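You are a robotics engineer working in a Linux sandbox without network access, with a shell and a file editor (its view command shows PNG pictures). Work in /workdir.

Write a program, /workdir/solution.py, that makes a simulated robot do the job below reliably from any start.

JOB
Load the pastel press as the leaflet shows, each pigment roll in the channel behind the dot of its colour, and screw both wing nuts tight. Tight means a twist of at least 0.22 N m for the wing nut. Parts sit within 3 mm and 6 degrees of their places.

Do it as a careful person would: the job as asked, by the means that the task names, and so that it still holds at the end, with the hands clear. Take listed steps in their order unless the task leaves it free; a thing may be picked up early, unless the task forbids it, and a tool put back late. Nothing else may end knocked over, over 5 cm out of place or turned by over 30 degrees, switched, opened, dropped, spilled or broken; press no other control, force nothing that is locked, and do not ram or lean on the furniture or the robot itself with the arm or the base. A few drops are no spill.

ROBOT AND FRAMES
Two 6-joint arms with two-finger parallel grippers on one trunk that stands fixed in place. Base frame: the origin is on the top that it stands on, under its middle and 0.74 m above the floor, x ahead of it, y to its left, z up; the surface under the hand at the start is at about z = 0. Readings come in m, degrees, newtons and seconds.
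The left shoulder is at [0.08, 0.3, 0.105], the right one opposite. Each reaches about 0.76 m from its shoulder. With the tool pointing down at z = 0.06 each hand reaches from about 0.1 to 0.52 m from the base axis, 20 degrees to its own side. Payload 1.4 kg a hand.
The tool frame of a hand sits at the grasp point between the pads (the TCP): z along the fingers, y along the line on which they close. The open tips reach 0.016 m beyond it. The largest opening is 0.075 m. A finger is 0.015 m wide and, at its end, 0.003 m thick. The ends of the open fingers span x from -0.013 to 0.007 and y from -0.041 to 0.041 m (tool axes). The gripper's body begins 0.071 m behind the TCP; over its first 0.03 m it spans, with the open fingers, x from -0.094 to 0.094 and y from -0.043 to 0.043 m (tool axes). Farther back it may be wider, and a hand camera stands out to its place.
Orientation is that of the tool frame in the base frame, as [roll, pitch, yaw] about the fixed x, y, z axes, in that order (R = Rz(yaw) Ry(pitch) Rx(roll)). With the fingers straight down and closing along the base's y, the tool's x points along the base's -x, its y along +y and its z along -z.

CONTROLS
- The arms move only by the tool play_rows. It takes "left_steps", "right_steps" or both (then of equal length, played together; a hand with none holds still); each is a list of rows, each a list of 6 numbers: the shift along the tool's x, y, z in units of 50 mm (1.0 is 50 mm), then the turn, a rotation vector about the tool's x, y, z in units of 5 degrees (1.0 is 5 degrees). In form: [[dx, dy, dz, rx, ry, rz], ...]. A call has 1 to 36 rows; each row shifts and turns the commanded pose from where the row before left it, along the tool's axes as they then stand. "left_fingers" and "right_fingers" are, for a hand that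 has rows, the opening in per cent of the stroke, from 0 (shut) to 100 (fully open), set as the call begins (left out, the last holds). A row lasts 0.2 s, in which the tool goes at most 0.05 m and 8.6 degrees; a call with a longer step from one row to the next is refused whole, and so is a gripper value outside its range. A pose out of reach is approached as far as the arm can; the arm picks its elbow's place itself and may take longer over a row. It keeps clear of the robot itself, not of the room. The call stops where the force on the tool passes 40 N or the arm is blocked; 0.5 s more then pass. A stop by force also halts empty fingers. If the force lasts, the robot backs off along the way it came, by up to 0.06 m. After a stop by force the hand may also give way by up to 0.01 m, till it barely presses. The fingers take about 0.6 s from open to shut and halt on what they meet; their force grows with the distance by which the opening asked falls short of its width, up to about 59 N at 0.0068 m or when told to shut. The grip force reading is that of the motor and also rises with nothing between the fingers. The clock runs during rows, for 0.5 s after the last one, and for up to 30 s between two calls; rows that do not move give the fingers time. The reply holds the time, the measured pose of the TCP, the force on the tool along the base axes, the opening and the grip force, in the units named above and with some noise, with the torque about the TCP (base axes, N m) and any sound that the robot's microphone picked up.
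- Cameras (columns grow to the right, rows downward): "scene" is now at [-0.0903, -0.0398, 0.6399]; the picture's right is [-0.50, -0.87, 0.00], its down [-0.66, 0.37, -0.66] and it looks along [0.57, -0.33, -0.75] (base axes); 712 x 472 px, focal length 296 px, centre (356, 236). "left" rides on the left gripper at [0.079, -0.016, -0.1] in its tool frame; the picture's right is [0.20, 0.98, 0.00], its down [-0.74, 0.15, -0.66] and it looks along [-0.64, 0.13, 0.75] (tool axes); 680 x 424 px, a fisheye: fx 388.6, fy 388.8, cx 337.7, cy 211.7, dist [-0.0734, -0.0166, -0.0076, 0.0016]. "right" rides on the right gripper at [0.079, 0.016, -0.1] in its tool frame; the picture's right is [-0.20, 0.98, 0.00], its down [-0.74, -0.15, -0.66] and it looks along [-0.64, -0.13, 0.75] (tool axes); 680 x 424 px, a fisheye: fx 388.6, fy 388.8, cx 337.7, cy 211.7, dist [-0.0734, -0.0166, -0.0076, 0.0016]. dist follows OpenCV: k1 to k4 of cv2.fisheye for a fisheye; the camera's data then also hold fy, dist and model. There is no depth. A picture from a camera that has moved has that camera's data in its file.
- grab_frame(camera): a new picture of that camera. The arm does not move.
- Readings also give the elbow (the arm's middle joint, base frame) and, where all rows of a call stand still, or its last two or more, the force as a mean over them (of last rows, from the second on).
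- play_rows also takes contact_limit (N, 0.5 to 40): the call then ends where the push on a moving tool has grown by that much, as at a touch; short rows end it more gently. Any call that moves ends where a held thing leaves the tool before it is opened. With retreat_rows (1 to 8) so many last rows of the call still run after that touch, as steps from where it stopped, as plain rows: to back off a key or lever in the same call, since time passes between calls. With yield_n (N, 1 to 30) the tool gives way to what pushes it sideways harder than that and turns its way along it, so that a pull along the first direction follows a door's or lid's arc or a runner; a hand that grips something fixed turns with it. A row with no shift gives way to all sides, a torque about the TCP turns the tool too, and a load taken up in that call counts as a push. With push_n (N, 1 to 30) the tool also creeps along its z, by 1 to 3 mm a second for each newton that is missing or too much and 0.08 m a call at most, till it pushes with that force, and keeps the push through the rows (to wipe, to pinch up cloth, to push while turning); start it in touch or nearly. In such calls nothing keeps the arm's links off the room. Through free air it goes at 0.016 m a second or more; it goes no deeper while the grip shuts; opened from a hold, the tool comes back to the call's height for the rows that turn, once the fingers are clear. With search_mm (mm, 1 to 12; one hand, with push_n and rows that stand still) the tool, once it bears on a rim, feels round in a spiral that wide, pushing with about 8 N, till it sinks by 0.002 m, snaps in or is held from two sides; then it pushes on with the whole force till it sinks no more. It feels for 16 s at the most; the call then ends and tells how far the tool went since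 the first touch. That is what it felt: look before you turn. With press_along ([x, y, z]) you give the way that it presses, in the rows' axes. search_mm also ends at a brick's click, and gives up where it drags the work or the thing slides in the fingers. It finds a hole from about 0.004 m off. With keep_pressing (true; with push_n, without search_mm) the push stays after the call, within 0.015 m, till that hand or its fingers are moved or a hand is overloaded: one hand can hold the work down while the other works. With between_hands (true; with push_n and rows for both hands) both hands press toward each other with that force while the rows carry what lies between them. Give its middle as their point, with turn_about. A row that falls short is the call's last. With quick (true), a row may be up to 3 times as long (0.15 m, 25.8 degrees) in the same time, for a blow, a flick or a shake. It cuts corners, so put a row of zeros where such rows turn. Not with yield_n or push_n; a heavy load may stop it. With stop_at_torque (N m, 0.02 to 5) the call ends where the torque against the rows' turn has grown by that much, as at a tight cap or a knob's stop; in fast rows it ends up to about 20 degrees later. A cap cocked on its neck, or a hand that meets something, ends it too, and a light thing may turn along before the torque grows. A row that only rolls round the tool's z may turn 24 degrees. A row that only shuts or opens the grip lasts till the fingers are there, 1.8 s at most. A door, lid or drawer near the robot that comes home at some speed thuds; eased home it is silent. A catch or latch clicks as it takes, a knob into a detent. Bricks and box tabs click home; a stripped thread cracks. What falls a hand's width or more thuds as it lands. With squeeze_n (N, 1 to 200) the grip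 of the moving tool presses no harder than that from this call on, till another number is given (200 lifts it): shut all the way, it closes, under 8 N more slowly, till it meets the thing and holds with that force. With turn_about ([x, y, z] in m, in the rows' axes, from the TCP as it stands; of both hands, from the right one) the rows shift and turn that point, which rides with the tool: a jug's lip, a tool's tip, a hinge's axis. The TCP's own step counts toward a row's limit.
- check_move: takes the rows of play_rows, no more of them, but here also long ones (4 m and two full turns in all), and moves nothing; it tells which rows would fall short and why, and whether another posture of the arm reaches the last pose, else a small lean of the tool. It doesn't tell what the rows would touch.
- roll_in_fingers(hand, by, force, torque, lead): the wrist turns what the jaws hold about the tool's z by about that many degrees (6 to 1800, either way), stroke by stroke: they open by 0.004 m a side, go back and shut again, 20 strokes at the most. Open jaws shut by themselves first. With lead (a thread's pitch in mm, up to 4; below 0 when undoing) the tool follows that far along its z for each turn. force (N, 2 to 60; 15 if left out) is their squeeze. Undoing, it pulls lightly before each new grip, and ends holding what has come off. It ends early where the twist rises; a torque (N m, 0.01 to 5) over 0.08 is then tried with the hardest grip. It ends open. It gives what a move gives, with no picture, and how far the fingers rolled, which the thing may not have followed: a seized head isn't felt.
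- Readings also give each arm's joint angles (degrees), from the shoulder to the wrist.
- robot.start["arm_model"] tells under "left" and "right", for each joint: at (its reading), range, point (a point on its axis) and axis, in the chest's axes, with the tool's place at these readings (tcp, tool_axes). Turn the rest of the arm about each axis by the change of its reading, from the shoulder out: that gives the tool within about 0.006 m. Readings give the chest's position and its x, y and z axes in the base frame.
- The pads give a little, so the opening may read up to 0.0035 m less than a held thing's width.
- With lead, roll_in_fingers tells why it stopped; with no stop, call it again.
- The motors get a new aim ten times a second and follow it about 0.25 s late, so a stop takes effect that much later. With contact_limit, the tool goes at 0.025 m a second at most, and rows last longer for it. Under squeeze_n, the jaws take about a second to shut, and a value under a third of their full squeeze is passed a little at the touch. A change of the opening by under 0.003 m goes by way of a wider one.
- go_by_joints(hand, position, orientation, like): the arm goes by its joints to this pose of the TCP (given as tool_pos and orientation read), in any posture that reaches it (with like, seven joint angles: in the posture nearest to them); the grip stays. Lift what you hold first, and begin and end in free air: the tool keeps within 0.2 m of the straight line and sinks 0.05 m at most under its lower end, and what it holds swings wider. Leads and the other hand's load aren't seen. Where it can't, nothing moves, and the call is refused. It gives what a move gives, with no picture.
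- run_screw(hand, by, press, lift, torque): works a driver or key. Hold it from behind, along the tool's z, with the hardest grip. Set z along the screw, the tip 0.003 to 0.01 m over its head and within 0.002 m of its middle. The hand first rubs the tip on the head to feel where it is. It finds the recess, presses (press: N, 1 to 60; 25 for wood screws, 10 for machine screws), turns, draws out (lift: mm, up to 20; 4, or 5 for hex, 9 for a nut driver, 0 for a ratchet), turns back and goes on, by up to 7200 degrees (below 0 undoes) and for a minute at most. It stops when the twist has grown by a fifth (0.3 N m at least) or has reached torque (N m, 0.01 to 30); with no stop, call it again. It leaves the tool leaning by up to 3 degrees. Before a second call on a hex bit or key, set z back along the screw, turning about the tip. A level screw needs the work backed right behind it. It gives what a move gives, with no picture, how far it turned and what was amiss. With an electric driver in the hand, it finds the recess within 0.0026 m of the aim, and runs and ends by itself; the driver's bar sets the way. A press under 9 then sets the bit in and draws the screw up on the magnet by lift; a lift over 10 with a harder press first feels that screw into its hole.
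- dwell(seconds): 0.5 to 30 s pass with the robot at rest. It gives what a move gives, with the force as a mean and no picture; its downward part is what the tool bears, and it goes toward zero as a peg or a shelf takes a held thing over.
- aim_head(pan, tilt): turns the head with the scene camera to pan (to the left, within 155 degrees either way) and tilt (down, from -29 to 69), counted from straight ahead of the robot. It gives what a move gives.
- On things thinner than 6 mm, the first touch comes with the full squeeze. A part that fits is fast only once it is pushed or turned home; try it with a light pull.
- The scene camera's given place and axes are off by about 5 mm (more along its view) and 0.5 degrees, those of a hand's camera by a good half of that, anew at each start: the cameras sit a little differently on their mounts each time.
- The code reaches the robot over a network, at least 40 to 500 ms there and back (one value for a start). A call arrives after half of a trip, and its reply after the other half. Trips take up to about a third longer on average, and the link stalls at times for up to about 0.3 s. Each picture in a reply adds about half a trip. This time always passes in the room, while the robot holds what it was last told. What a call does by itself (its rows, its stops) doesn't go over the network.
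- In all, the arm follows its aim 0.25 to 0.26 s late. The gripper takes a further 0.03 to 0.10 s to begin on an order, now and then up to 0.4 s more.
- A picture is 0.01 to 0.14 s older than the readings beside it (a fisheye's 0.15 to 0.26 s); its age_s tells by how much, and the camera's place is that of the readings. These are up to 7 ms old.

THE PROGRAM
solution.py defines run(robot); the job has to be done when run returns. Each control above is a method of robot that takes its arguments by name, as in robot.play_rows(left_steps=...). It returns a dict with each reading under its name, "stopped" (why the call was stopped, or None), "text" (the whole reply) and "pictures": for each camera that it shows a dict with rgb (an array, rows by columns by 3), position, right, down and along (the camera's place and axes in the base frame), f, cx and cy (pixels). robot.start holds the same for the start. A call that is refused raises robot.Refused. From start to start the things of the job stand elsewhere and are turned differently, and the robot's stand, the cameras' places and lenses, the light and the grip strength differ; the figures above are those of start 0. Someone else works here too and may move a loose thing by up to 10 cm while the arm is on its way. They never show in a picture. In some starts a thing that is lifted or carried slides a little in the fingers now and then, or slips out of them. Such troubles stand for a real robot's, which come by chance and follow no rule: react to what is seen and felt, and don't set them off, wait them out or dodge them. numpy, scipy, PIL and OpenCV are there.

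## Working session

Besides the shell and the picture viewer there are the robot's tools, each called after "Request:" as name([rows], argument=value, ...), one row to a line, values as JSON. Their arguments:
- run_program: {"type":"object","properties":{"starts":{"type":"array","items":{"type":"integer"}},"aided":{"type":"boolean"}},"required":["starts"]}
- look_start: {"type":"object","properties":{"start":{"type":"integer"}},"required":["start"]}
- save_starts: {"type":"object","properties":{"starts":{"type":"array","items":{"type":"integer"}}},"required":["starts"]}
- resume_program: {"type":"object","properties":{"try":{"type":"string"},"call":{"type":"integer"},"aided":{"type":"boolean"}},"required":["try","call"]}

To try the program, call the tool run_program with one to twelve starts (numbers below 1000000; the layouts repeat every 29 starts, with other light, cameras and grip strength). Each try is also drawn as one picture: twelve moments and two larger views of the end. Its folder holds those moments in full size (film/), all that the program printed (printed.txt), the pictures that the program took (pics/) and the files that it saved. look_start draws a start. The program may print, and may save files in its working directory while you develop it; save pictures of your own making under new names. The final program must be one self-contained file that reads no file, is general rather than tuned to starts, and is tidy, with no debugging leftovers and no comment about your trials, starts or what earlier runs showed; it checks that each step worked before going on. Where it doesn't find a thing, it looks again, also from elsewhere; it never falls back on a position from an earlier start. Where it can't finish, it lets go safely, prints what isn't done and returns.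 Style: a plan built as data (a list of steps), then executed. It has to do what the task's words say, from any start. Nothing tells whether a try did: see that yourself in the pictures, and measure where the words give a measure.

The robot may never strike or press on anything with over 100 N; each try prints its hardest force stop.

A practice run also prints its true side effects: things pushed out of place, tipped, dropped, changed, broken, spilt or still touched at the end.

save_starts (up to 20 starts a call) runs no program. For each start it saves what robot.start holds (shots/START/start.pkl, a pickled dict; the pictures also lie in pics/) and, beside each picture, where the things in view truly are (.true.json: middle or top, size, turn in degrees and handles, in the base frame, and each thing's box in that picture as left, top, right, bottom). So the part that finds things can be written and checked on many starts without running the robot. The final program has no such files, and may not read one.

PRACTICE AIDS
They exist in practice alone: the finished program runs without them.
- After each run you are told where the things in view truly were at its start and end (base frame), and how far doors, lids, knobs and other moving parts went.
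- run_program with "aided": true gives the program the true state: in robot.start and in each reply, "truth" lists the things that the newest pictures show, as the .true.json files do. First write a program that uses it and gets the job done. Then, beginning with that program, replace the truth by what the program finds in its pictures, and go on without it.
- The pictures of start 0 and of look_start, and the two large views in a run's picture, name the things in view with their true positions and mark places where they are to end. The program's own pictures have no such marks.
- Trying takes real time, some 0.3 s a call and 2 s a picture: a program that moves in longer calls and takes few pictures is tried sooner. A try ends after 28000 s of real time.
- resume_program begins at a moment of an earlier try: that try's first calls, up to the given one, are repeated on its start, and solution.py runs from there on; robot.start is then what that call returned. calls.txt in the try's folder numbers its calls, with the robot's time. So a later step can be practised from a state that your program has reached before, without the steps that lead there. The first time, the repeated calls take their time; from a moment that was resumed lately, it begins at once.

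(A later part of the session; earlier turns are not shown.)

```bash
cd /workdir; cat src/00_head.py src/10_arm.py src/20_view.py
```

```text
"""Load the pastel press: lower mould, three pigment rolls, upper mould, two wing nuts.

The arm's readings are some millimetres and degrees off, so the working hand first calibrates
itself against the press with its own camera, and every part is placed by what that camera sees.
Lengths are in metres and angles in radians unless a name or a comment says otherwise.
"""
from dataclasses import dataclass
from functools import cache, cached_property, partial
from heapq import heappop, heappush
from itertools import count, groupby
from typing import NamedTuple

import cv2
import numpy as np
from scipy.optimize import least_squares
from scipy.spatial.transform import Rotation

MM = 0.001
DEG = np.pi / 180
UP = np.array([0.0, 0.0, 1.0])


class Trouble(Exception):
    """A step did not work."""


class Stop(Trouble):
    """The robot ended a move early."""


# ------------------------------------------------------------------------------------ geometry

def rotation(vector):
    return cv2.Rodrigues(np.asarray(vector, float))[0]


def rotation_vector(R):
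    w = np.array([R[2, 1] - R[1, 2], R[0, 2] - R[2, 0], R[1, 0] - R[0, 1]]) / 2
    sine = np.linalg.norm(w)
    angle = np.arctan2(sine, (np.trace(R) - 1) / 2)
    if angle > 3.1:
        return cv2.Rodrigues(R)[0].ravel()
    return w * (angle / sine if sine > 1e-9 else 1.0)


def about_x(angle):
    c, s = np.cos(angle), np.sin(angle)
    return np.array([[1, 0, 0], [0, c, -s], [0, s, c]])


def about_y(angle):
    c, s = np.cos(angle), np.sin(angle)
    return np.array([[c, 0, s], [0, 1, 0], [-s, 0, c]])


def about_z(angle):
    c, s = np.cos(angle), np.sin(angle)
    return np.array([[c, -s, 0], [s, c, 0], [0, 0, 1]])


def pose(R=None, p=(0, 0, 0)):
    T = np.eye(4)
    if R is not None:
        T[:3, :3] = R
    T[:3, 3] = p
    return T


def flat_pose(x, y, yaw, z=0.0):
    return pose(about_z(yaw), (x, y, z))


def shift(x=0.0, y=0.0, z=0.0):
    return pose(None, (x, y, z))


def inverse(T):
    return pose(T[:3, :3].T, -T[:3, :3].T @ T[:3, 3])


def apply(T, points):
    return np.asarray(points, float) @ T[:3, :3].T + T[:3, 3]


def twist(six):
    """The pose of a shift (first three numbers) and a rotation vector (last three)."""
    return pose(rotation(six[3:]), six[:3])


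def untwist(T):
    return np.concatenate([T[:3, 3], rotation_vector(T[:3, :3])])


def between(A, B, part):
    return A @ twist(untwist(inverse(A) @ B) * part)


def raised(T, height):
    return shift(z=height) @ T


def squared_up(M):
    u, _, vt = np.linalg.svd(np.asarray(M, float))
    return u @ vt


def unit(v):
    v = np.asarray(v, float)
    return v / (np.linalg.norm(v, axis=-1, keepdims=True) + 1e-12)


def cross(a, b):
    return np.array([a[1] * b[2] - a[2] * b[1], a[2] * b[0] - a[0] * b[2], a[0] * b[1] - a[1] * b[0]])


def wrap(angle, period=2 * np.pi):
    return (angle + period / 2) % period - period / 2


def yaw_of(T):
    return np.arctan2(T[1, 0], T[0, 0])


def tilt_of(T):
    return np.arccos(np.clip(T[2, 2], -1, 1))


def levelled(place):
    return flat_pose(*place[:2, 3], yaw_of(place), place[2, 3])


def spread(shifts_mm, turns_deg):
    """The covariance of a pose with these standard deviations along and about its axes."""
    return np.diag(np.concatenate([np.multiply(shifts_mm, MM), np.multiply(turns_deg, DEG)]) ** 2)


def pointing(heading, lean=0.0, roll=0.0):
    """Tool axes: fingers down but leaning towards `heading`, then rolled about themselves."""
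    return about_z(heading) @ about_y(-lean) @ np.diag([-1.0, 1.0, -1.0]) @ about_z(roll)


# ---------------------------------------------------------------------------------- kinematics

class Arm:
    """The six joints of one arm, from the robot's own model of it."""

    JOINTS = [0, 1, 3, 4, 5, 6]
    MARGIN = np.array([3, 3, 8, 3, 6, 3]) * DEG

    def __init__(self, start, side):
        model, chest = start["arm_model"][side], np.array(start["chest position"])
        self.rest = np.array(model["at"])[self.JOINTS] * DEG
        self.low, self.high = np.array(model["range"])[self.JOINTS].T * DEG
        self.points = np.array(model["point"])[self.JOINTS] + chest
        self.axes = unit(np.array(model["axis"])[self.JOINTS])
        self.rest_tool = pose(squared_up(np.array(model["tool_axes"]).T), model["tcp"] + chest)
        self.skews = [np.cross(np.eye(3), axis) for axis in self.axes]
        self.foot = self.points[0, :2]

        p, a = self.points, self.axes
        wrist = p[5] + a[5] * (a[5] @ (p[4] - p[5]))
        self.wrist = apply(inverse(self.rest_tool), wrist)
        _, heading, out, side_axis, ahead, below = self._wrist_axes(self.rest_tool)
        self.shoulder = np.array([(p[1] - p[0]) @ out, p[1, 2]])
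        self.upper_arm = np.linalg.norm(np.cross(p[2] - p[1], side_axis))
        self.forearm = np.linalg.norm(np.cross(p[3] - p[2], side_axis))
        self.wrist_link = np.array([(wrist - p[3]) @ ahead, (wrist - p[3]) @ below])
        own_axes = [UP, side_axis, side_axis, side_axis, ahead, self.rest_tool[:3, 2]]
        self.signs = np.sign([axis @ own for axis, own in zip(a, own_axes)])
        self.rest_angles = self._angles(self.rest_tool)[0]

    def _wrist_axes(self, tool):
        wrist = apply(tool, self.wrist)
        heading = np.arctan2(wrist[1] - self.foot[1], wrist[0] - self.foot[0])
        out = np.array([np.cos(heading), np.sin(heading), 0.0])
        side_axis = np.array([-out[1], out[0], 0.0])
        ahead = unit(cross(tool[:3, 2], side_axis))
        return wrist, heading, out, side_axis, ahead, cross(side_axis, ahead)

    def _angles(self, tool):
        wrist, heading, out, _, ahead, below = self._wrist_axes(tool)
        end = wrist - self.wrist_link[0] * ahead - self.wrist_link[1] * below
        r, z = (end[:2] - self.foot) @ out[:2] - self.shoulder[0], end[2] - self.shoulder[1]
        a, b, span = self.upper_arm, self.forearm, np.hypot(r, z)
        elbow = np.arccos(np.clip((span ** 2 - a * a - b * b) / (2 * a * b), -1, 1))
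        shoulder = np.arctan2(-z, r) - np.arctan2(b * np.sin(elbow), a + b * np.cos(elbow))
        pitch = np.arctan2(-ahead[2], ahead @ out)
        back, along = -tool[:3, 0], tool[:3, 2]
        sway = np.arctan2(cross(below, along) @ ahead, below @ along)
        roll = np.arctan2(cross(ahead, back) @ along, ahead @ back)
        angles = np.array([heading, shoulder, elbow, pitch - shoulder - elbow, sway, roll])
        return angles, max(0.0, span - a - b)

    def solve(self, tool):
        """The joint angles for a tool pose, and by how much the arm is too short for it."""
        angles, short = self._angles(tool)
        return self.rest + self.signs * wrap(angles - self.rest_angles), short

    def chain(self, q):
        """The tool pose at these joint angles, and each joint's place and axis."""
        R, t, places, axes = np.eye(3), np.zeros(3), [], []
        for point, axis, K, turn in zip(self.points, self.axes, self.skews, q - self.rest):
            places.append(R @ point + t)
            axes.append(R @ axis)
            step = np.eye(3) + np.sin(turn) * K + (1 - np.cos(turn)) * K @ K
            t = t + R @ (point - step @ point)
            R = R @ step
        return pose(R, t) @ self.rest_tool, np.array(places), np.array(axes)

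    def tool(self, q):
        return self.chain(q)[0]

    def weight_torques(self, q):
        """Roughly what each joint bears of the arm's own weight, in N m."""
        tool, p, axes = self.chain(q)
        masses = [(1, 1.4, (p[1] + p[2]) / 2), (2, 1.0, (p[2] + p[3]) / 2), (3, 0.4, p[4]),
                  (5, 0.9, apply(tool, (-0.04, 0, -0.11)))]
        torques = np.zeros(6)
        for last, mass, centre in masses:
            lever = centre - p[:last + 1]
            torques[:last + 1] -= 9.81 * mass * (axes[:last + 1, 0] * lever[:, 1] - axes[:last + 1, 1] * lever[:, 0])
        return torques

    def room(self, q):
        """How far the joints are from their usable ends; below zero when one is beyond."""
        return float(np.min(np.minimum(q - self.low, self.high - q) - self.MARGIN))


# -------------------------------------------------------------------------------------- vision

class View:
    """One picture with its lens, the camera's pose and a mask of what the robot hides."""

    def __init__(self, picture):
        self.rgb = np.asarray(picture["rgb"])
        self.height, self.width = self.rgb.shape[:2]
        axes = np.array([picture["right"], picture["down"], picture["along"]]).T
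        self.read_pose = pose(squared_up(axes), picture["position"])
        self.pose = self.read_pose
        self.focal = np.array([picture["f"], picture.get("fy", picture["f"])])
        self.centre = np.array([picture["cx"], picture["cy"]])
        self.lens = picture.get("dist")
        self.hidden = np.zeros((self.height, self.width), bool)
        self.blocks = []
        red, green, blue = np.moveaxis(self.rgb.astype(np.float32), 2, 0)
        self.channels = np.dstack([red + green + blue, 4 * (red - green), 1.5 * (red + green) - 3 * blue])

    def _bent(self, angle):
        square, k = angle * angle, self.lens
        return angle * (1 + square * (k[0] + square * (k[1] + square * (k[2] + square * k[3]))))

    def pixels(self, points):
        """Where points, given in the camera's axes, show in the picture."""
        p = np.asarray(points, float)
        if self.lens is None:
            return p[..., :2] / np.maximum(p[..., 2:], 1e-3) * self.focal + self.centre
        radius = np.hypot(p[..., 0], p[..., 1]) + 1e-12
        angle = np.minimum(np.arctan2(radius, p[..., 2]), 1.25)
        return p[..., :2] * (self._bent(angle) / radius)[..., None] * self.focal + self.centre

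    def project(self, points):
        return self.pixels(apply(inverse(self.pose), points))

    def rays(self, pixels):
        """The directions of pixels, in the camera's axes."""
        m = (np.asarray(pixels, float) - self.centre) / self.focal
        if self.lens is None:
            return unit(np.concatenate([m, np.ones_like(m[..., :1])], -1))
        radius, table = np.linalg.norm(m, axis=-1) + 1e-12, np.linspace(0, 1.25, 400)
        angle = np.interp(radius, self._bent(table), table)
        return np.concatenate([m * (np.sin(angle) / radius)[..., None], np.cos(angle)[..., None]], -1)

    def on_plane(self, pixels, height):
        ray = self.rays(pixels) @ self.pose[:3, :3].T
        return self.pose[:3, 3] + ray * (height - self.pose[2, 3]) / np.minimum(ray[..., 2:], -1e-3)

    def shows(self, pixels, border=3):
        u, v = pixels[..., 0], pixels[..., 1]
        inside = (u > border) & (u < self.width - 1 - border) & (v > border) & (v < self.height - 1 - border)
        rows = np.clip(np.rint(v), 0, self.height - 1).astype(int)
        columns = np.clip(np.rint(u), 0, self.width - 1).astype(int)
        return inside & ~self.hidden[rows, columns]

    def sample(self, pixels, image=None, smooth=cv2.INTER_LINEAR):
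        image = self.channels if image is None else image
        grid = np.asarray(pixels, np.float32).reshape(len(pixels), -1, 2)
        found = cv2.remap(image, grid, None, smooth, borderMode=cv2.BORDER_REPLICATE)
        return found.reshape(pixels.shape[:-1] + image.shape[2:])

    def nearest_edges(self, pixels, normals, reach, signs):
        """For each pixel, the offset along its normal of the best edge near it, and its contrast."""
        steps = np.arange(-reach - 1.5, reach + 1.51, 0.5)
        tangents = normals[:, ::-1] * (1, -1)
        grid = (pixels[:, None, None] + steps[:, None, None] * normals[:, None, None]
                + np.array([-1.0, 0.0, 1.0])[:, None] * tangents[:, None, None])
        profile = self.sample(grid, smooth=cv2.INTER_CUBIC).mean(2)
        profile /= (profile[..., 0].mean(1) + 30)[:, None, None]
        slope, steps = (profile[:, 4:] - profile[:, :-4]) / 2, steps[2:-2]
        signed = np.maximum(np.einsum("nsc,nc->ns", slope, signs), 0)
        size = np.where(signs.any(1)[:, None], signed, np.linalg.norm(slope, axis=2))
        peaks = (size[:, 1:-1] > size[:, :-2]) & (size[:, 1:-1] >= size[:, 2:])
        merit = np.sqrt(size[:, 1:-1]) * peaks * np.exp(-2 * (steps[1:-1] / reach) ** 2)
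        n, k = np.arange(len(pixels)), merit.argmax(1) + 1
        before, top, after = size[n, k - 1], size[n, k], size[n, k + 1]
        nudge = np.clip((before - after) / np.minimum(before - 2 * top + after, -1e-9), -1, 1)
        return steps[k] + nudge / 4, top * (merit.max(1) > 0)

    @cached_property
    def edge_distances(self):
        """For each of eight directions, every pixel's distance from an edge that runs that way."""
        soft = cv2.GaussianBlur(self.channels, (0, 0), 1.0)
        light = soft[..., :1] + 30
        dx, dy = (cv2.Sobel(soft, cv2.CV_32F, *order, scale=0.125) / light for order in ((1, 0), (0, 1)))
        angle = np.arctan2(2 * (dx * dy).sum(2), (dx * dx - dy * dy).sum(2)) / 2
        size = np.sqrt((dx * dx + dy * dy).sum(2)) * 1000
        edges = cv2.Canny((size * np.cos(angle)).astype(np.int16), (size * np.sin(angle)).astype(np.int16),
                          15, 35, L2gradient=True) > 0
        near = [edges & ~self.hidden & (np.abs(wrap(angle - k * np.pi / 8, np.pi)) < 20 * DEG) for k in range(8)]
        return np.dstack([cv2.distanceTransform((~m).astype(np.uint8), cv2.DIST_L2, 3) for m in near])


class Outline:
    """Points on the edges of a thing, in mm and in its own axes, as seen from one place.

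    `inside` gives the colour change expected on stepping across an edge to its left as seen from
    the camera, in the view's three channels; without it any change will do.
    """

    def __init__(self):
        self.parts = []

    def add(self, points, tangents, keep=True, inside=(0, 0, 0)):
        points = np.asarray(points, float)
        rows = np.hstack([points * MM, np.broadcast_to(unit(tangents), points.shape),
                          np.broadcast_to(unit(inside), points.shape)])
        self.parts.append(rows[np.broadcast_to(keep, len(points))])

    def line(self, a, b, step=4.0, **options):
        a, b = np.array(a, float), np.array(b, float)
        count = max(1, round(np.linalg.norm(b - a) / step))
        self.add(a + (np.arange(count) + 0.5)[:, None] / count * (b - a), b - a, **options)

    def arc(self, centre, radius, count=16, middle=0.0, span=2 * np.pi, **options):
        angle = middle + ((np.arange(count) + 0.5) / count - 0.5) * span
        c, s, zero = np.cos(angle), np.sin(angle), np.zeros(count)
        self.add(np.add(centre, radius * np.stack([c, s, zero], 1)), np.stack([-s, c, zero], 1), **options)

    def column(self, eye, x, y, radius, bottom, top, step=3.0, **options):
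        """The two sides of an upright cylinder; returns the direction from it to the eye."""
        facing = np.arctan2(eye[1] - y, eye[0] - x)
        distance = np.hypot(eye[0] - x, eye[1] - y)
        if distance > 3 * radius:
            for way in (1, -1):
                angle = facing + way * np.arccos(radius / distance)
                foot = (x + radius * np.cos(angle), y + radius * np.sin(angle))
                ends = [(*foot, bottom), (*foot, top)][::way]
                self.line(*ends, step, **options)
        return facing

    def rim(self, eye, x0, x1, y0, y1, z, step=4.0, which="all", sides=(0, 1, 2, 3), **options):
        """A level rectangle: all sides, those that face the eye ("near") or the others ("far")."""
        corners = [(x0, y0, z), (x1, y0, z), (x1, y1, z), (x0, y1, z)]
        near = [eye[1] < y0, eye[0] > x1, eye[1] > y1, eye[0] < x0]
        for i in sides:
            if which == "all" or near[i] == (which == "near"):
                self.line(corners[i], corners[(i + 1) % 4], step, **options)

    def silhouette(self, eye, bodies, step=2.0, **options):
        """The outer edge of some convex bodies together, each given by its corners."""
        ahead = unit(-eye)
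        right = unit(cross(ahead, np.eye(3)[np.abs(ahead).argmin()]))

        def flat(points):
            local = (points - eye) @ np.array([right, cross(ahead, right), ahead]).T
            return (1000 * local[:, :2] / local[:, 2:]).astype(np.float32)
        hulls = [body[cv2.convexHull(flat(body), clockwise=True, returnPoints=False).ravel()] for body in bodies]
        for hull in hulls:
            sides = np.roll(hull, -1, 0) - hull
            lengths = np.linalg.norm(np.cross(sides, ahead), axis=1) + 1e-9
            ends = np.cumsum(lengths)
            marks = np.arange(step / 2, ends[-1], step)
            side = np.searchsorted(ends, marks)
            points = hull[side] + sides[side] * (1 - (ends[side] - marks) / lengths[side])[:, None]
            keep = np.ones(len(points), bool)
            for other in (flat(other) for other in hulls if other is not hull):
                along, to = unit(np.roll(other, -1, 0) - other), flat(points)[:, None] - other
                keep &= (along[:, 0] * to[..., 1] - along[:, 1] * to[..., 0]).max(1) > 3
            self.add(points, sides[side], keep, **options)

    def behind(self, eye, low, high):
        """Drop the points so far that a box hides."""
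        rows = self.rows()
        self.parts = [rows[~box_hides(eye * MM, rows[:, :3], np.multiply(low, MM), np.multiply(high, MM))]]

    def rows(self):
        return np.vstack(self.parts) if self.parts else np.zeros((0, 9))


def box_hides(eye, points, low, high):
    ray = points - eye
    ray = np.where(np.abs(ray) < 1e-9, 1e-9, ray)
    a, b = (low - eye) / ray, (high - eye) / ray
    enters, leaves = np.minimum(a, b).max(1), np.maximum(a, b).min(1)
    return (enters < leaves) & (leaves > 0) & (enters < 1 - 0.5 * MM / np.linalg.norm(ray, axis=1))


def seen_edges(view, shape, place):
    """The points of a shape at `place` that the view shows: points, pixels, normals, signs."""
    relative = inverse(view.pose) @ place
    rows = shape(inverse(relative)[:3, 3] / MM).rows()
    points = rows[:, :3]
    in_camera = apply(relative, points)
    pixels = view.pixels(in_camera)
    keep = (in_camera[:, 2] > 0.02) & view.shows(pixels)
    for frame, low, high in view.blocks:
        into = inverse(frame)
        keep &= ~box_hides(apply(into, view.pose[:3, 3]), apply(into @ place, points), low, high)
    along = unit(view.pixels(apply(relative, points + 0.2 * MM * rows[:, 3:6])) - pixels)
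    return points[keep], pixels[keep], along[keep, ::-1] * (1, -1), rows[keep, 6:]


@dataclass
class Fit:
    """A pose found in a picture, what the picture says about it, and how well the edges agree."""
    place: np.ndarray
    information: np.ndarray
    share: float = 0.0
    count: int = 0
    score: float = -np.inf

    def noise(self):
        """The covariance of the pose, allowing for errors that neighbouring edge points share."""
        vague = np.linalg.inv(spread([100] * 3, [30] * 3))
        return 4 * np.linalg.inv(self.information + vague) + spread([0.1] * 3, [0.04] * 3)


def best_fit(fits):
    return max(fits, key=lambda fit: fit.score)


def fit_edges(view, shape, expected, doubt, start=None, reaches=(8, 5, 3, 2, 2)):
    """Move a shape from `start` onto the picture's edges, held near `expected` by the covariance."""
    place = expected if start is None else start
    stiffness = np.linalg.inv(doubt)
    to_camera = inverse(view.pose)
    for reach in reaches:
        points, pixels, normals, signs = seen_edges(view, shape, place)
        if len(points) < 8:
            return Fit(expected, np.zeros((6, 6)))
        offsets, contrast = view.nearest_edges(pixels, normals, reach, signs)
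        targets = pixels + offsets[:, None] * normals
        trust = np.clip((contrast - 0.015) / 0.08, 0, 1)
        for _ in range(3):
            relative = to_camera @ place
            in_camera = apply(relative, points)
            here = view.pixels(in_camera)
            moved = view.pixels(in_camera[:, None] + 1e-5 * relative[:3, :3].T)
            slope = np.einsum("nkc,nc->nk", moved - here[:, None], normals) / 1e-5
            jacobian = np.hstack([slope, np.cross(points, slope)])
            miss = ((here - targets) * normals).sum(1)
            weight = trust / (1 + (miss / (0.25 * reach)) ** 2) / (0.35 * reach) ** 2
            information = jacobian.T @ (jacobian * weight[:, None])
            away = untwist(inverse(expected) @ place)
            pull = jacobian.T @ (weight * miss) + stiffness @ away
            place = place @ twist(-np.linalg.solve(information + stiffness, pull))
    agree = (contrast > 0.025) * np.exp(-(miss / 0.9) ** 2)
    return Fit(place, information, float(agree.mean()), len(points), float(agree.sum() - away @ stiffness @ away / 2))


def rough_scores(view, rows, expected, twists, tolerance):
    """How well outline points lie on edges, for many small moves away from a pose at once."""
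    relative = inverse(view.pose) @ expected
    turns = relative[:3, :3] @ Rotation.from_rotvec(twists[:, 3:]).as_matrix()
    points = rows[:, :3] @ turns.transpose(0, 2, 1) + apply(relative, twists[:, :3])[:, None]
    pixels = view.pixels(points)
    along = view.pixels(points + MM * rows[:, 3:6] @ turns.transpose(0, 2, 1)) - pixels
    way = np.rint(np.arctan2(-along[..., 0], along[..., 1]) * 8 / np.pi).astype(int) % 8
    u, v = np.moveaxis(np.clip(np.rint(pixels), 0, (view.width - 1, view.height - 1)).astype(int), 2, 0)
    closeness = np.maximum(0, 1 - view.edge_distances[v, u, way] / tolerance)
    return np.where(view.shows(pixels), closeness, 0.25).mean(1)


def search_edges(view, shape, expected, doubt, draws=1500, tries=5):
    """Scatter poses as the covariance allows, close in on the best and fit the most promising."""
    random, root = np.random.default_rng(0), np.linalg.cholesky(doubt)
    rows = shape(apply(inverse(expected), view.pose[:3, 3]) / MM).rows()
    rows = rows[random.permutation(len(rows))[:90]]
    twists = random.normal(size=(draws, 6)) @ root.T
    for tolerance, scatter in ((14, 0.25), (8, 0.1), (5, 0.04)):
        best = twists[np.argsort(-rough_scores(view, rows, expected, twists, tolerance))[:draws // 30]]
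        twists = np.vstack([best, np.repeat(best, 15, 0) + scatter * random.normal(size=(15 * len(best), 6)) @ root.T])
    starts = [np.zeros(6)]
    for draw in twists[np.argsort(-rough_scores(view, rows, expected, twists, 4))]:
        if len(starts) < tries and all(np.linalg.norm(np.linalg.solve(root, draw - s)) > 0.8 for s in starts):
            starts.append(draw)
    return best_fit(fit_edges(view, shape, expected, doubt, expected @ twist(start)) for start in starts)
```

```bash
cd /workdir; cat src/30_shapes.py src/35_scene.py src/37_parts.py
```

```text
# -------------------------------------------------------------------------------------- shapes
# Outlines are in mm. The press's axes: origin on the table midway between the studs, x along them
# towards the tray. A mould's and a nut's: origin in the middle of the underside, x lengthwise.

OPEN = 75.0 * MM
BOARD_TOP, BOARD_HALF = 10.0 * MM, np.array([380, 150]) * MM
BED_TOP, LOWER_SEAT = 23.4 * MM, 24.0 * MM
STUD_X = 69.0 * MM
STUD_TOP = 74.0 * MM
CHANNEL_PITCH = 34.5 * MM
DOT_Y = -41.7 * MM
MOULD_LENGTH, MOULD_WIDTH = 166.0 * MM, 58.0 * MM
LOWER_HEIGHT, UPPER_HEIGHT = 18.0 * MM, 20.0 * MM
NUT_SEAT = LOWER_SEAT + LOWER_HEIGHT + UPPER_HEIGHT
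ROLL_RADIUS, ROLL_LENGTH = 8.0 * MM, 45.0 * MM
TRAY = (172, 348, -5, 75)                        # mm
SHEET_HEIGHT, SHEET_SLANT = 305, 60 * DEG        # the leaflet, in mm up from its foot
DARKER, LIGHTER = (-1, 0, 0), (1, 0, 0)

# The corners of one finger, outwards from its pad: the tip's outer, inner and back corner, the
# kink and the shoulder on its outer side, and a point far up the pad's back edge.
FINGER = np.array([(6.4, 2.7, 15.5), (5.4, 0.2, 15.7), (-6.1, -0.2, 14.2),
                   (6.5, 7.5, -12.1), (6.4, 20.9, -44.1), (-41.9, 1.65, -25.9)])


def fingers_outline(opening):
    def shape(eye):
        outline = Outline()
        for way in (1, -1):
            outer, inner, back, kink, shoulder, heel = (FINGER + (0, opening / MM / 2, 0)) * (1, way, 1)
            edges = [(kink, shoulder, 4), (outer, kink, 4), (inner, outer, 1), (back, inner, 3), (heel, back, 4)]
            for a, b, step in edges:
                outline.line(*(b, a)[::way], step, inside=DARKER)
        return outline
    return shape


def fingers_mask(view, tool, opening):
    """What the fingers, their carriers and the lens's rim hide in a hand's picture."""
    mask = np.zeros(view.hidden.shape, np.uint8)
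    base = np.array([(7, 26, -52), (7, 25, -72), (7, -2, -72), (-50, -1, -60)])
    parts = [FINGER[:4], np.vstack([FINGER[2:], base])]
    for way in (1, -1):
        for part in parts:
            corners = (part + (0, opening / MM / 2, 0)) * (1, way, 1) * MM
            edges = corners[:, None, None] + np.linspace(0, 1, 7)[:, None] * (corners[:, None] - corners[:, None, None])
            for a in view.project(apply(tool, edges.reshape(-1, 3))).reshape(len(corners), -1, 2):
                cv2.fillConvexPoly(mask, cv2.convexHull(a.astype(np.int32)), 1)
    carrier = np.stack([np.full(9, 9.0), np.linspace(-65, 65, 9), np.full(9, -64.0)], 1) * MM
    line = view.project(apply(tool, carrier))
    cv2.fillPoly(mask, [np.vstack([line, (line[-1, 0], 500), (line[0, 0], 500)]).astype(np.int32)], 1)
    rows, columns = np.mgrid[:view.height, :view.width]
    return (cv2.dilate(mask, np.ones((7, 7), np.uint8)) > 0) | (np.hypot(columns - view.centre[0], rows - view.centre[1]) > 350)


def press_outline(eye):
    """The bed with its dots and studs, and the four cleats round it."""
    outline, top = Outline(), BED_TOP / MM
    outline.rim(eye, -95, 95, -52, 40, top, which="far")
    for x in (-CHANNEL_PITCH, 0, CHANNEL_PITCH):
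        outline.arc((x / MM, DOT_Y / MM, top), 7.1, 20)
    outline.rim(eye, -60.6, 60.6, -67.3, -53, 18, 5, sides=(0, 1, 3))
    outline.rim(eye, -60.6, 60.6, 41, 55.3, 18, 5, sides=(1, 2, 3))
    outline.rim(eye, 96, 110.8, -52.5, 40.5, 18, 5, sides=(0, 1, 2))
    outline.rim(eye, -110.8, -96, -52.5, 40.5, 18, 5, sides=(0, 2, 3))
    outline.behind(eye, (-95, -52, 10), (95, 40, top - 0.1))
    studs = (-STUD_X / MM, STUD_X / MM)
    for x in studs:
        outline.behind(eye, (x - 5, -5, 20), (x + 5, 5, 76))
    for x in studs:
        facing = outline.column(eye, x, 0, 4.0, 27, 71)
        outline.arc((x, 0, top), 4.0, 5, facing, 2.0)
        outline.arc((x, 0, STUD_TOP / MM), 3.1, 5, facing + np.pi, 2.0)
    return outline


def slab_outline(eye, height):
    outline, a, b = Outline(), MOULD_LENGTH / MM / 2, MOULD_WIDTH / MM / 2
    outline.rim(eye, -a, a, -b, b, 0, which="near")
    outline.rim(eye, -a, a, -b, b, height, which="far")
    for x in (-a, a):
        for y in (-b, b):
            if eye[0] / x > 1 or eye[1] / y > 1:
                outline.line((x, y, 0), (x, y, height))
    return outline, (-a, a, -b, b)


def lower_outline(eye):
    top = LOWER_HEIGHT / MM
    outline, sides = slab_outline(eye, top)
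    outline.rim(eye, *sides, top, which="near", inside=LIGHTER)
    for x in (-STUD_X, STUD_X):
        outline.arc((x / MM, 0, top), 4.2, inside=DARKER)
    for x in np.array([-1, 0, 1]) * CHANNEL_PITCH / MM:
        outline.rim(eye, x - 8.4, x + 8.4, -23.7, 23.7, top, inside=DARKER)
    return outline


def upper_outline(eye):
    top = UPPER_HEIGHT / MM
    outline, sides = slab_outline(eye, top)
    outline.rim(eye, *sides, top - 2, which="near")
    for x in (-STUD_X, STUD_X):
        outline.arc((x / MM, 0, top), 4.4)
    return outline


def ring(radius, z):
    angles = np.arange(24) * np.pi / 12
    return np.stack([radius * np.cos(angles), radius * np.sin(angles), np.full(24, z)], 1)


WING = np.array([(x, y, z) for x, z in ((7, 2.2), (20.4, 9.4), (20.5, 22.3), (17.9, 24.9), (12.5, 24.6), (7, 10))
                 for y in (-1.8, 1.8)])
NUT_BODIES = [np.vstack([ring(8.8, 0), ring(8.8, 10.9)]), WING, WING * (-1, 1, 1)]
ROLL_BODY = np.vstack([ring(6.6, -22.5), ring(8.0, -20.5), ring(8.0, 20.5), ring(6.6, 22.5)])[:, [0, 2, 1]]


def nut_outline(eye):
    outline = Outline()
    outline.silhouette(eye, NUT_BODIES, 1.5, inside=(0, 0, 1))
    return outline


def roll_outline(colour, eye):
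    """Most of the points are on the ends, since the length tells the distance better than the girth."""
    outline = Outline()
    outline.silhouette(eye, [ROLL_BODY], 0.8, inside={"red": (0, 1, 0), "yellow": (0, -0.3, 1), "blue": (0, -0.3, -1)}[colour])
    rows = outline.rows()
    outline.parts = [rows[(np.abs(rows[:, 4]) < 0.9) | (np.arange(len(rows)) % 4 == 0)]]
    return outline


# ------------------------------------------------------------------- the board and the leaflet

def grid(xs, ys, zs):
    return np.stack(np.meshgrid(xs, ys, zs), -1).reshape(-1, 3).astype(float)


def board_outline(eye):
    """The work board with the bed and the tray on it, in the press's axes."""
    outline = Outline()
    outline.rim(eye, -380, 380, -150, 150, BOARD_TOP / MM, 12, which="far", inside=(0, -0.3, -1))
    outline.rim(eye, -380, 380, -150, 150, BOARD_TOP / MM / 2, 12, which="near", inside=(0, -0.3, -1))
    outline.rim(eye, -95, 95, -52, 40, BED_TOP / MM, 12, inside=(0, -1, 0))
    outline.rim(eye, *TRAY, 17, 12, inside=(0, 1, 0.5))
    return outline


def on_leaflet(x, up):
    """Points of the leaflet's slanting sheet in mm, `up` from its foot."""
    x, up = np.broadcast_arrays(x, up)
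    return np.stack([x, up * np.cos(SHEET_SLANT), up * np.sin(SHEET_SLANT)], -1).reshape(-1, 3)


def leaflet_outline(eye):
    outline, corners = Outline(), on_leaflet([-210, 210, 210, -210], [0, 0, SHEET_HEIGHT, SHEET_HEIGHT])
    for a, b in zip(corners, np.roll(corners, -1, 0)):
        outline.line(a, b, 8, inside=(1, 0, -0.5))
    return outline


def sample_at(view, image, points, places):
    """An image's values at a thing's points (mm) for many places (x, y, yaw), and which of them show."""
    c, s, (x, y, z) = np.cos(places[:, 2:]), np.sin(places[:, 2:]), points.T * MM
    pixels = view.project(np.stack([places[:, :1] + c * x - s * y, places[:, 1:2] + s * x + c * y, z + 0 * c], -1))
    return view.sample(pixels, image), view.shows(pixels)


def distinct(rows, apart, count):
    """The first few rows that differ from each other by more than `apart` somewhere."""
    found = []
    while len(rows) and len(found) < count:
        found.append(rows[0])
        rows = rows[(np.abs(rows - rows[0]) > apart).any(1)]
    return np.array(found)


def best_places(merit, count, step=(0.04, 0.04, 10 * DEG), low=(0, -0.7, 0), high=(0.9, 0.7, 2 * np.pi)):
    """The places on the table (x, y, yaw) of the highest merit: a coarse grid, then closing in."""
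    random, step = np.random.default_rng(0), np.array(step)
    places = grid(*map(np.arange, low, high, step))
    for scatter in (0.5, 0.25, 0.12, 0.06):
        merits = np.concatenate([merit(part) for part in np.array_split(places, 1 + len(places) // 2000)])
        best = distinct(places[np.argsort(-merits)], scatter * step, 100)
        places = np.vstack([best, np.repeat(best, 15, 0) + scatter * step * random.normal(size=(15 * len(best), 3))])
    return [flat_pose(*place) for place in distinct(places[np.argsort(-merit(places))], step, count)]


def log_colours(view, blur):
    return np.moveaxis(np.log(cv2.GaussianBlur(view.rgb.astype(np.float32), (0, 0), blur) + 4), 2, 0)


def find_board(view):
    """The press's place, from the tints of table, board, bed and tray."""
    red, green, blue = log_colours(view, 1.5)
    tints, along = np.dstack([blue - red, green - red]), np.linspace(-340, 340, 9)
    patches = [(grid(along, (-180, 180), 0), (0, 0)), (grid((-410, 410), (-120, -40, 40, 120), 0), (0, 0)),
               (grid(along, (-122, 122), 10), (0.28, 0.1)), (grid((-355, -250, -160), (-50, 50), 10), (0.28, 0.1)),
               (grid((-65, -20, 20, 65), (-20, 15), 23), (0.44, 0.31)), (grid((185, 233, 288, 335), (15, 55), 18), (-0.19, -0.16))]
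    points = np.vstack([patch for patch, _ in patches])
    expected = np.vstack([np.tile(tint, (len(patch), 1)) for patch, tint in patches])

    def merit(places):
        found, shows = sample_at(view, tints, points, places)
        off = found - expected
        off -= (off * shows[..., None]).sum(1, keepdims=True) / (shows.sum(1)[:, None, None] + 1e-9)
        return (shows * (np.maximum(0, 1 - np.linalg.norm(off, axis=2) / 0.2) - 0.35)).mean(1)
    places = [place @ flat_pose(0, 0, turn) for place in best_places(merit, 2) for turn in (0, np.pi)]
    return best_fit(fit_edges(view, board_outline, place, spread([15, 15, 5], [0.5, 0.5, 2])) for place in places)


def find_leaflet(view):
    """The leaflet's place, as a white sheet that is lighter than what lies round it."""
    red, _, blue = log_colours(view, 0.7)
    light = cv2.morphologyEx(blue + np.minimum(blue - red, 0), cv2.MORPH_CLOSE, np.ones((9, 9), np.uint8))
    across, up = np.linspace(-185, 185, 8), np.linspace(25, SHEET_HEIGHT - 25, 6)
    inner, outer = (np.vstack([on_leaflet(across, -way), on_leaflet(across, SHEET_HEIGHT + way),
                               on_leaflet(-210 - way, up), on_leaflet(210 + way, up)]) for way in (-22, 22))
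    white = np.percentile(light[~view.hidden], 99)

    def merit(places):
        (a, a_shows), (b, b_shows) = (sample_at(view, light, points, places) for points in (inner, outer))
        return (a_shows * (np.clip((a - white) / 0.5 + 0.7, -0.5, 0.3) + b_shows * np.clip((a - b) / 0.25 - 0.4, -0.6, 0.6))).mean(1)
    level = best_fit(search_edges(view, leaflet_outline, place, spread([20, 20, 5], [1.5, 1, 4]), 300, 2)
                     for place in best_places(merit, 6))
    tilted = search_edges(view, leaflet_outline, levelled(level.place), spread([12, 12, 10], [4, 2, 2]), 3000, 8)
    return tilted if tilted.share > level.share + 0.1 else level


def hide_balls(view, spheres):
    mask = view.hidden.astype(np.uint8)
    for x, y, z, radius in moved_balls(inverse(view.pose), spheres):
        if z > 2 * radius:
            size = view.focal[0] * (radius + 4 * MM) * np.linalg.norm((x, y, z)) / z ** 2
            cv2.circle(mask, tuple(np.rint(view.pixels((x, y, z))).astype(int)), int(size) + 1, 1, -1)
    view.hidden = mask > 0


# --------------------------------------------------------------------------------------- parts

def colour_masks(view, press):
    """Which pixels have the colour of which part, with the grey board taken as neutral."""
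    red, green, blue = log_colours(view, 1.0)
    ratios = np.dstack([red - green, green - blue, blue])
    board = view.project(apply(press, grid(np.arange(-360, 361, 20), np.arange(-140, 141, 20), 10) * MM))
    board = board[view.shows(board)]
    grey = np.median(view.sample(board, ratios), 0) if len(board) > 30 else np.array([0, 0, 5.1])
    red, yellow, light = np.moveaxis(ratios - np.clip(grey, (-0.15, -0.15, 4.7), (0.15, 0.15, 5.3)), 2, 0)
    white = (light > 0.2) & (yellow < 0.15) & (light > np.percentile(light[~view.hidden], 99.7) - 0.16)
    return {"red": red > 0.55, "blue": (yellow < -0.3) & (red < -0.2), "yellow": (yellow > 0.7) & (light + yellow > -0.9),
            "brass": (yellow > 0.36) & (red < 0.6 * yellow), "white": white, "ground": (light > -0.25) & ~white,
            "steel": (np.abs(red - 0.03) < 0.09) & (np.abs(yellow - 0.04) < 0.11) & (light < -0.18) & (light > -1.1)}


def patches(view, mask, room, radius, area):
    """Where a ball of that radius would rest to make one of a mask's patches that is about as large as `area`."""
    mask = cv2.morphologyEx((mask & ~view.hidden).astype(np.uint8), cv2.MORPH_CLOSE, np.ones((5, 5), np.uint8))
    _, _, stats, centres = cv2.connectedComponentsWithStats(mask)
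    found = []
    for floor in (0, BOARD_TOP, 18 * MM, BED_TOP, LOWER_SEAT + LOWER_HEIGHT, NUT_SEAT):
        points = view.on_plane(centres[1:], floor + radius)
        ranges = np.linalg.norm(points - view.pose[:3, 3], axis=1)
        sizes = stats[1:, cv2.CC_STAT_AREA] * (ranges / view.focal[0]) ** 2 / area
        found += [point for point in points[(ranges < 0.42) & (sizes > 0.3) & (sizes < 2.2)]
                  if abs(room.gap(np.array([(*point, radius)]))) < 5 * MM]
    return found


def tumbled(place):
    return tilt_of(place) > 14 * DEG


def tips_down(lean, clearance):
    """A leaning tool astride the origin, with its fingertips `clearance` above it."""
    R = pointing(0, lean)
    return pose(R, (-(R @ (0, 0, 11 * MM))[0], 0, clearance - (FINGER[:3] * MM @ R[2]).min()))


class Jaws(NamedTuple):
    """How far the fingers open for a grip, what they read once they hold, and their squeeze in N."""
    opening: float
    width: float
    squeeze: float


class Part:
    """A loose part of the press: its look, its box in mm, and its place in the press's axes.

    A part that was not where it was expected counts as upset: it may lie in some odd way.
    """

    def __init__(self, name, shape, colour, low, high, mass):
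        self.name, self.shape, self.colour, self.mass = name, shape, colour, mass
        self.low, self.high = np.array(low, float), np.array(high, float)
        self.middle = (self.low + self.high) / 2 * MM
        self.spot, self.fitted, self.upset = None, False, False

    def search(self, view, masks, room):
        """The fits of this part wherever the view shows something like it."""
        fits = [search_edges(view, self.shape, place, doubt, 600, 3) for place, doubt in self.guesses(view, masks, room)]
        fits = [fit_edges(view, self.shape, fit.place if tumbled(fit.place) else levelled(fit.place),
                          self.doubt(fit.place), fit.place, (3, 2, 2)) for fit in fits]
        return [fit for fit in fits if self.shows_in(fit) and self.coloured(view, masks, fit.place)]

    def doubt(self, place):
        """How far from that place the part is looked for."""
        return spread([5, 5, 5], [8, 8, 8]) if tumbled(place) else self.LYING

    def settled(self, place, eye, room):
        return place

    def coloured(self, view, masks, place):
        """Whether the view has the part's colour at enough of the points that must have it."""
        pixels = view.project(apply(place, self.core))
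        return view.sample(pixels, masks[self.colour].astype(np.float32))[view.shows(pixels)].sum() >= 4

    def shows_in(self, fit, hemmed_in=False):
        """Whether a fit is good enough; less is asked where fingers or a mould cover much of the part."""
        return fit.share > (0.3 if hemmed_in else self.LEAST_SHARE) and fit.count > self.LEAST_COUNT

    def balls(self):
        radius = (self.high - self.low).min() / 2
        corners = zip(self.low + radius, self.high - radius)
        centres = grid(*(np.linspace(a, b, 1 + int(np.ceil((b - a) / (2 * radius)))) for a, b in corners))
        return np.column_stack([centres, np.full(len(centres), radius)]) * MM


class Mould(Part):
    LYING, HELD = spread([8, 8, 4], [3, 2.5, 5]), spread([2.5, 1, 2.5], [2, 3, 1])
    LEAST_SHARE, LEAST_COUNT = 0.5, 50
    JAWS = Jaws(OPEN, 57.8 * MM, 200)

    def __init__(self, name, shape, colour, height, seat, mass, channels_up):
        super().__init__(name, shape, colour, (-83, -29, 0), (83, 29, height / MM), mass)
        self.height, self.seat = height, seat
        channel_ends = grid((-CHANNEL_PITCH, CHANNEL_PITCH), (-18 * MM, 18 * MM), height)
        self.hooks = [*grid((-STUD_X, STUD_X), 0, height), *(channel_ends if channels_up else ())]
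        self.core = grid((-58, -52, 52, 58), (-18, 0, 18), height / MM) * MM

    def guesses(self, view, masks, room):
        """Where the view shows an oblong of the mould's colour with board or table round it."""
        image = cv2.GaussianBlur(np.dstack([masks[self.colour], masks["ground"]]).astype(np.float32), (0, 0), 1.5)
        along, across, top = (-70, -52, -17, 17, 52, 70), (-14, 14), self.height / MM + 7
        inner, outer = (np.vstack([grid(along, (-29 - way, 29 + way), top), grid((-83 - way, 83 + way), across, top)])
                        for way in (-9, 11))

        def merit(places):
            (a, a_shows), (b, b_shows) = (sample_at(view, image, points, places) for points in (inner, outer))
            return (a_shows * (a[..., 0] - 0.5 + b_shows * a[..., 0] * (b[..., 1] - b[..., 0]))).mean(1)
        middle = view.on_plane(view.centre - (0, 90), top * MM)[:2]
        places = best_places(merit, 3, (0.016, 0.016, 7.5 * DEG), (*middle - 0.3, 0), (*middle + 0.3, np.pi))
        good = merit(np.array([(*place[:2, 3], yaw_of(place)) for place in places])) > (0.1 if self.upset else 0.4)
        places = [raised(place, 7 * MM) for place, ok in zip(places, good) if ok]
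        found = [(place, spread([6, 6, 4], [4, 3, 3])) for place in places]
        for place in places * self.upset:
            for nearer, pitch in grid((0.06, 0.16), (-18, 0, 18), 0)[:, :2]:
                propped = shift(*nearer * (view.pose - place)[:3, 3]) @ place @ pose(about_y(pitch * DEG))
                found.append((propped, spread([8, 8, 8], [12, 8, 6])))
        return found


class Roll(Part):
    LYING, HELD = spread([5, 5, 6], [6, 0.01, 10]), spread([2.5, 0.3, 2.5], [2, 0.01, 2])
    LEAST_SHARE, LEAST_COUNT = 0.55, 15
    JAWS = Jaws(58 * MM, 44.4 * MM, 10)

    def __init__(self, colour):
        super().__init__(colour + " roll", partial(roll_outline, colour), colour, (-8, -22.5, -8), (8, 22.5, 8), 0.015)
        self.core = grid(0, (-17, -8, 0, 8, 17), 0) * MM

    def guesses(self, view, masks, room):
        points = patches(view, masks[self.colour], room, ROLL_RADIUS, 2 * ROLL_RADIUS * ROLL_LENGTH)
        return [(flat_pose(*point[:2], yaw, point[2]), spread([4, 4, 6], [12 if self.upset else 4, 0.01, 15]))
                for point in points for yaw in np.arange(4) * np.pi / 4]

    def doubt(self, place):
        return self.LYING

    def settled(self, place, eye, room):
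        """A roll that seems to hover is farther along the line of sight than it looks."""
        ray, hover = place[:3, 3] - eye, room.gap(np.array([(*place[:3, 3], ROLL_RADIUS)]), (self.name,))
        return shift(*ray * 0.65 * hover / -ray[2]) @ place if -3 * MM < hover < 9 * MM else place


class Nut(Part):
    LYING, HELD = spread([5, 5, 4], [1, 1, 10]), spread([1.5, 0.3, 1.5], [1, 2, 2])
    LEAST_SHARE, LEAST_COUNT = 0.65, 20
    JAWS, BY_WING_ENDS = Jaws(40 * MM, 16.5 * MM, 200), Jaws(56 * MM, 39.5 * MM, 15)

    def __init__(self, name):
        super().__init__(name, nut_outline, "brass", (-20.5, -9, 0), (20.5, 9, 25), 0.02)
        self.core = np.vstack([grid((-15, 15), 0, (14, 19)), grid((-7, 7), 0, 7)]) * MM

    def guesses(self, view, masks, room):
        standing = [(about_z(k * np.pi / 4), spread([4, 4, 3], [1, 1, 15])) for k in range(4)]
        fallen = [(about_z(k * np.pi / 5) @ about_x(100 * DEG), spread([3, 3, 3], [14, 14, 14])) for k in range(10)]
        return [(pose(R, point) @ shift(z=-10 * MM), doubt) for R, doubt in standing + fallen * self.upset
                for point in patches(view, masks[self.colour], room, 10 * MM, 500 * MM ** 2)]
```

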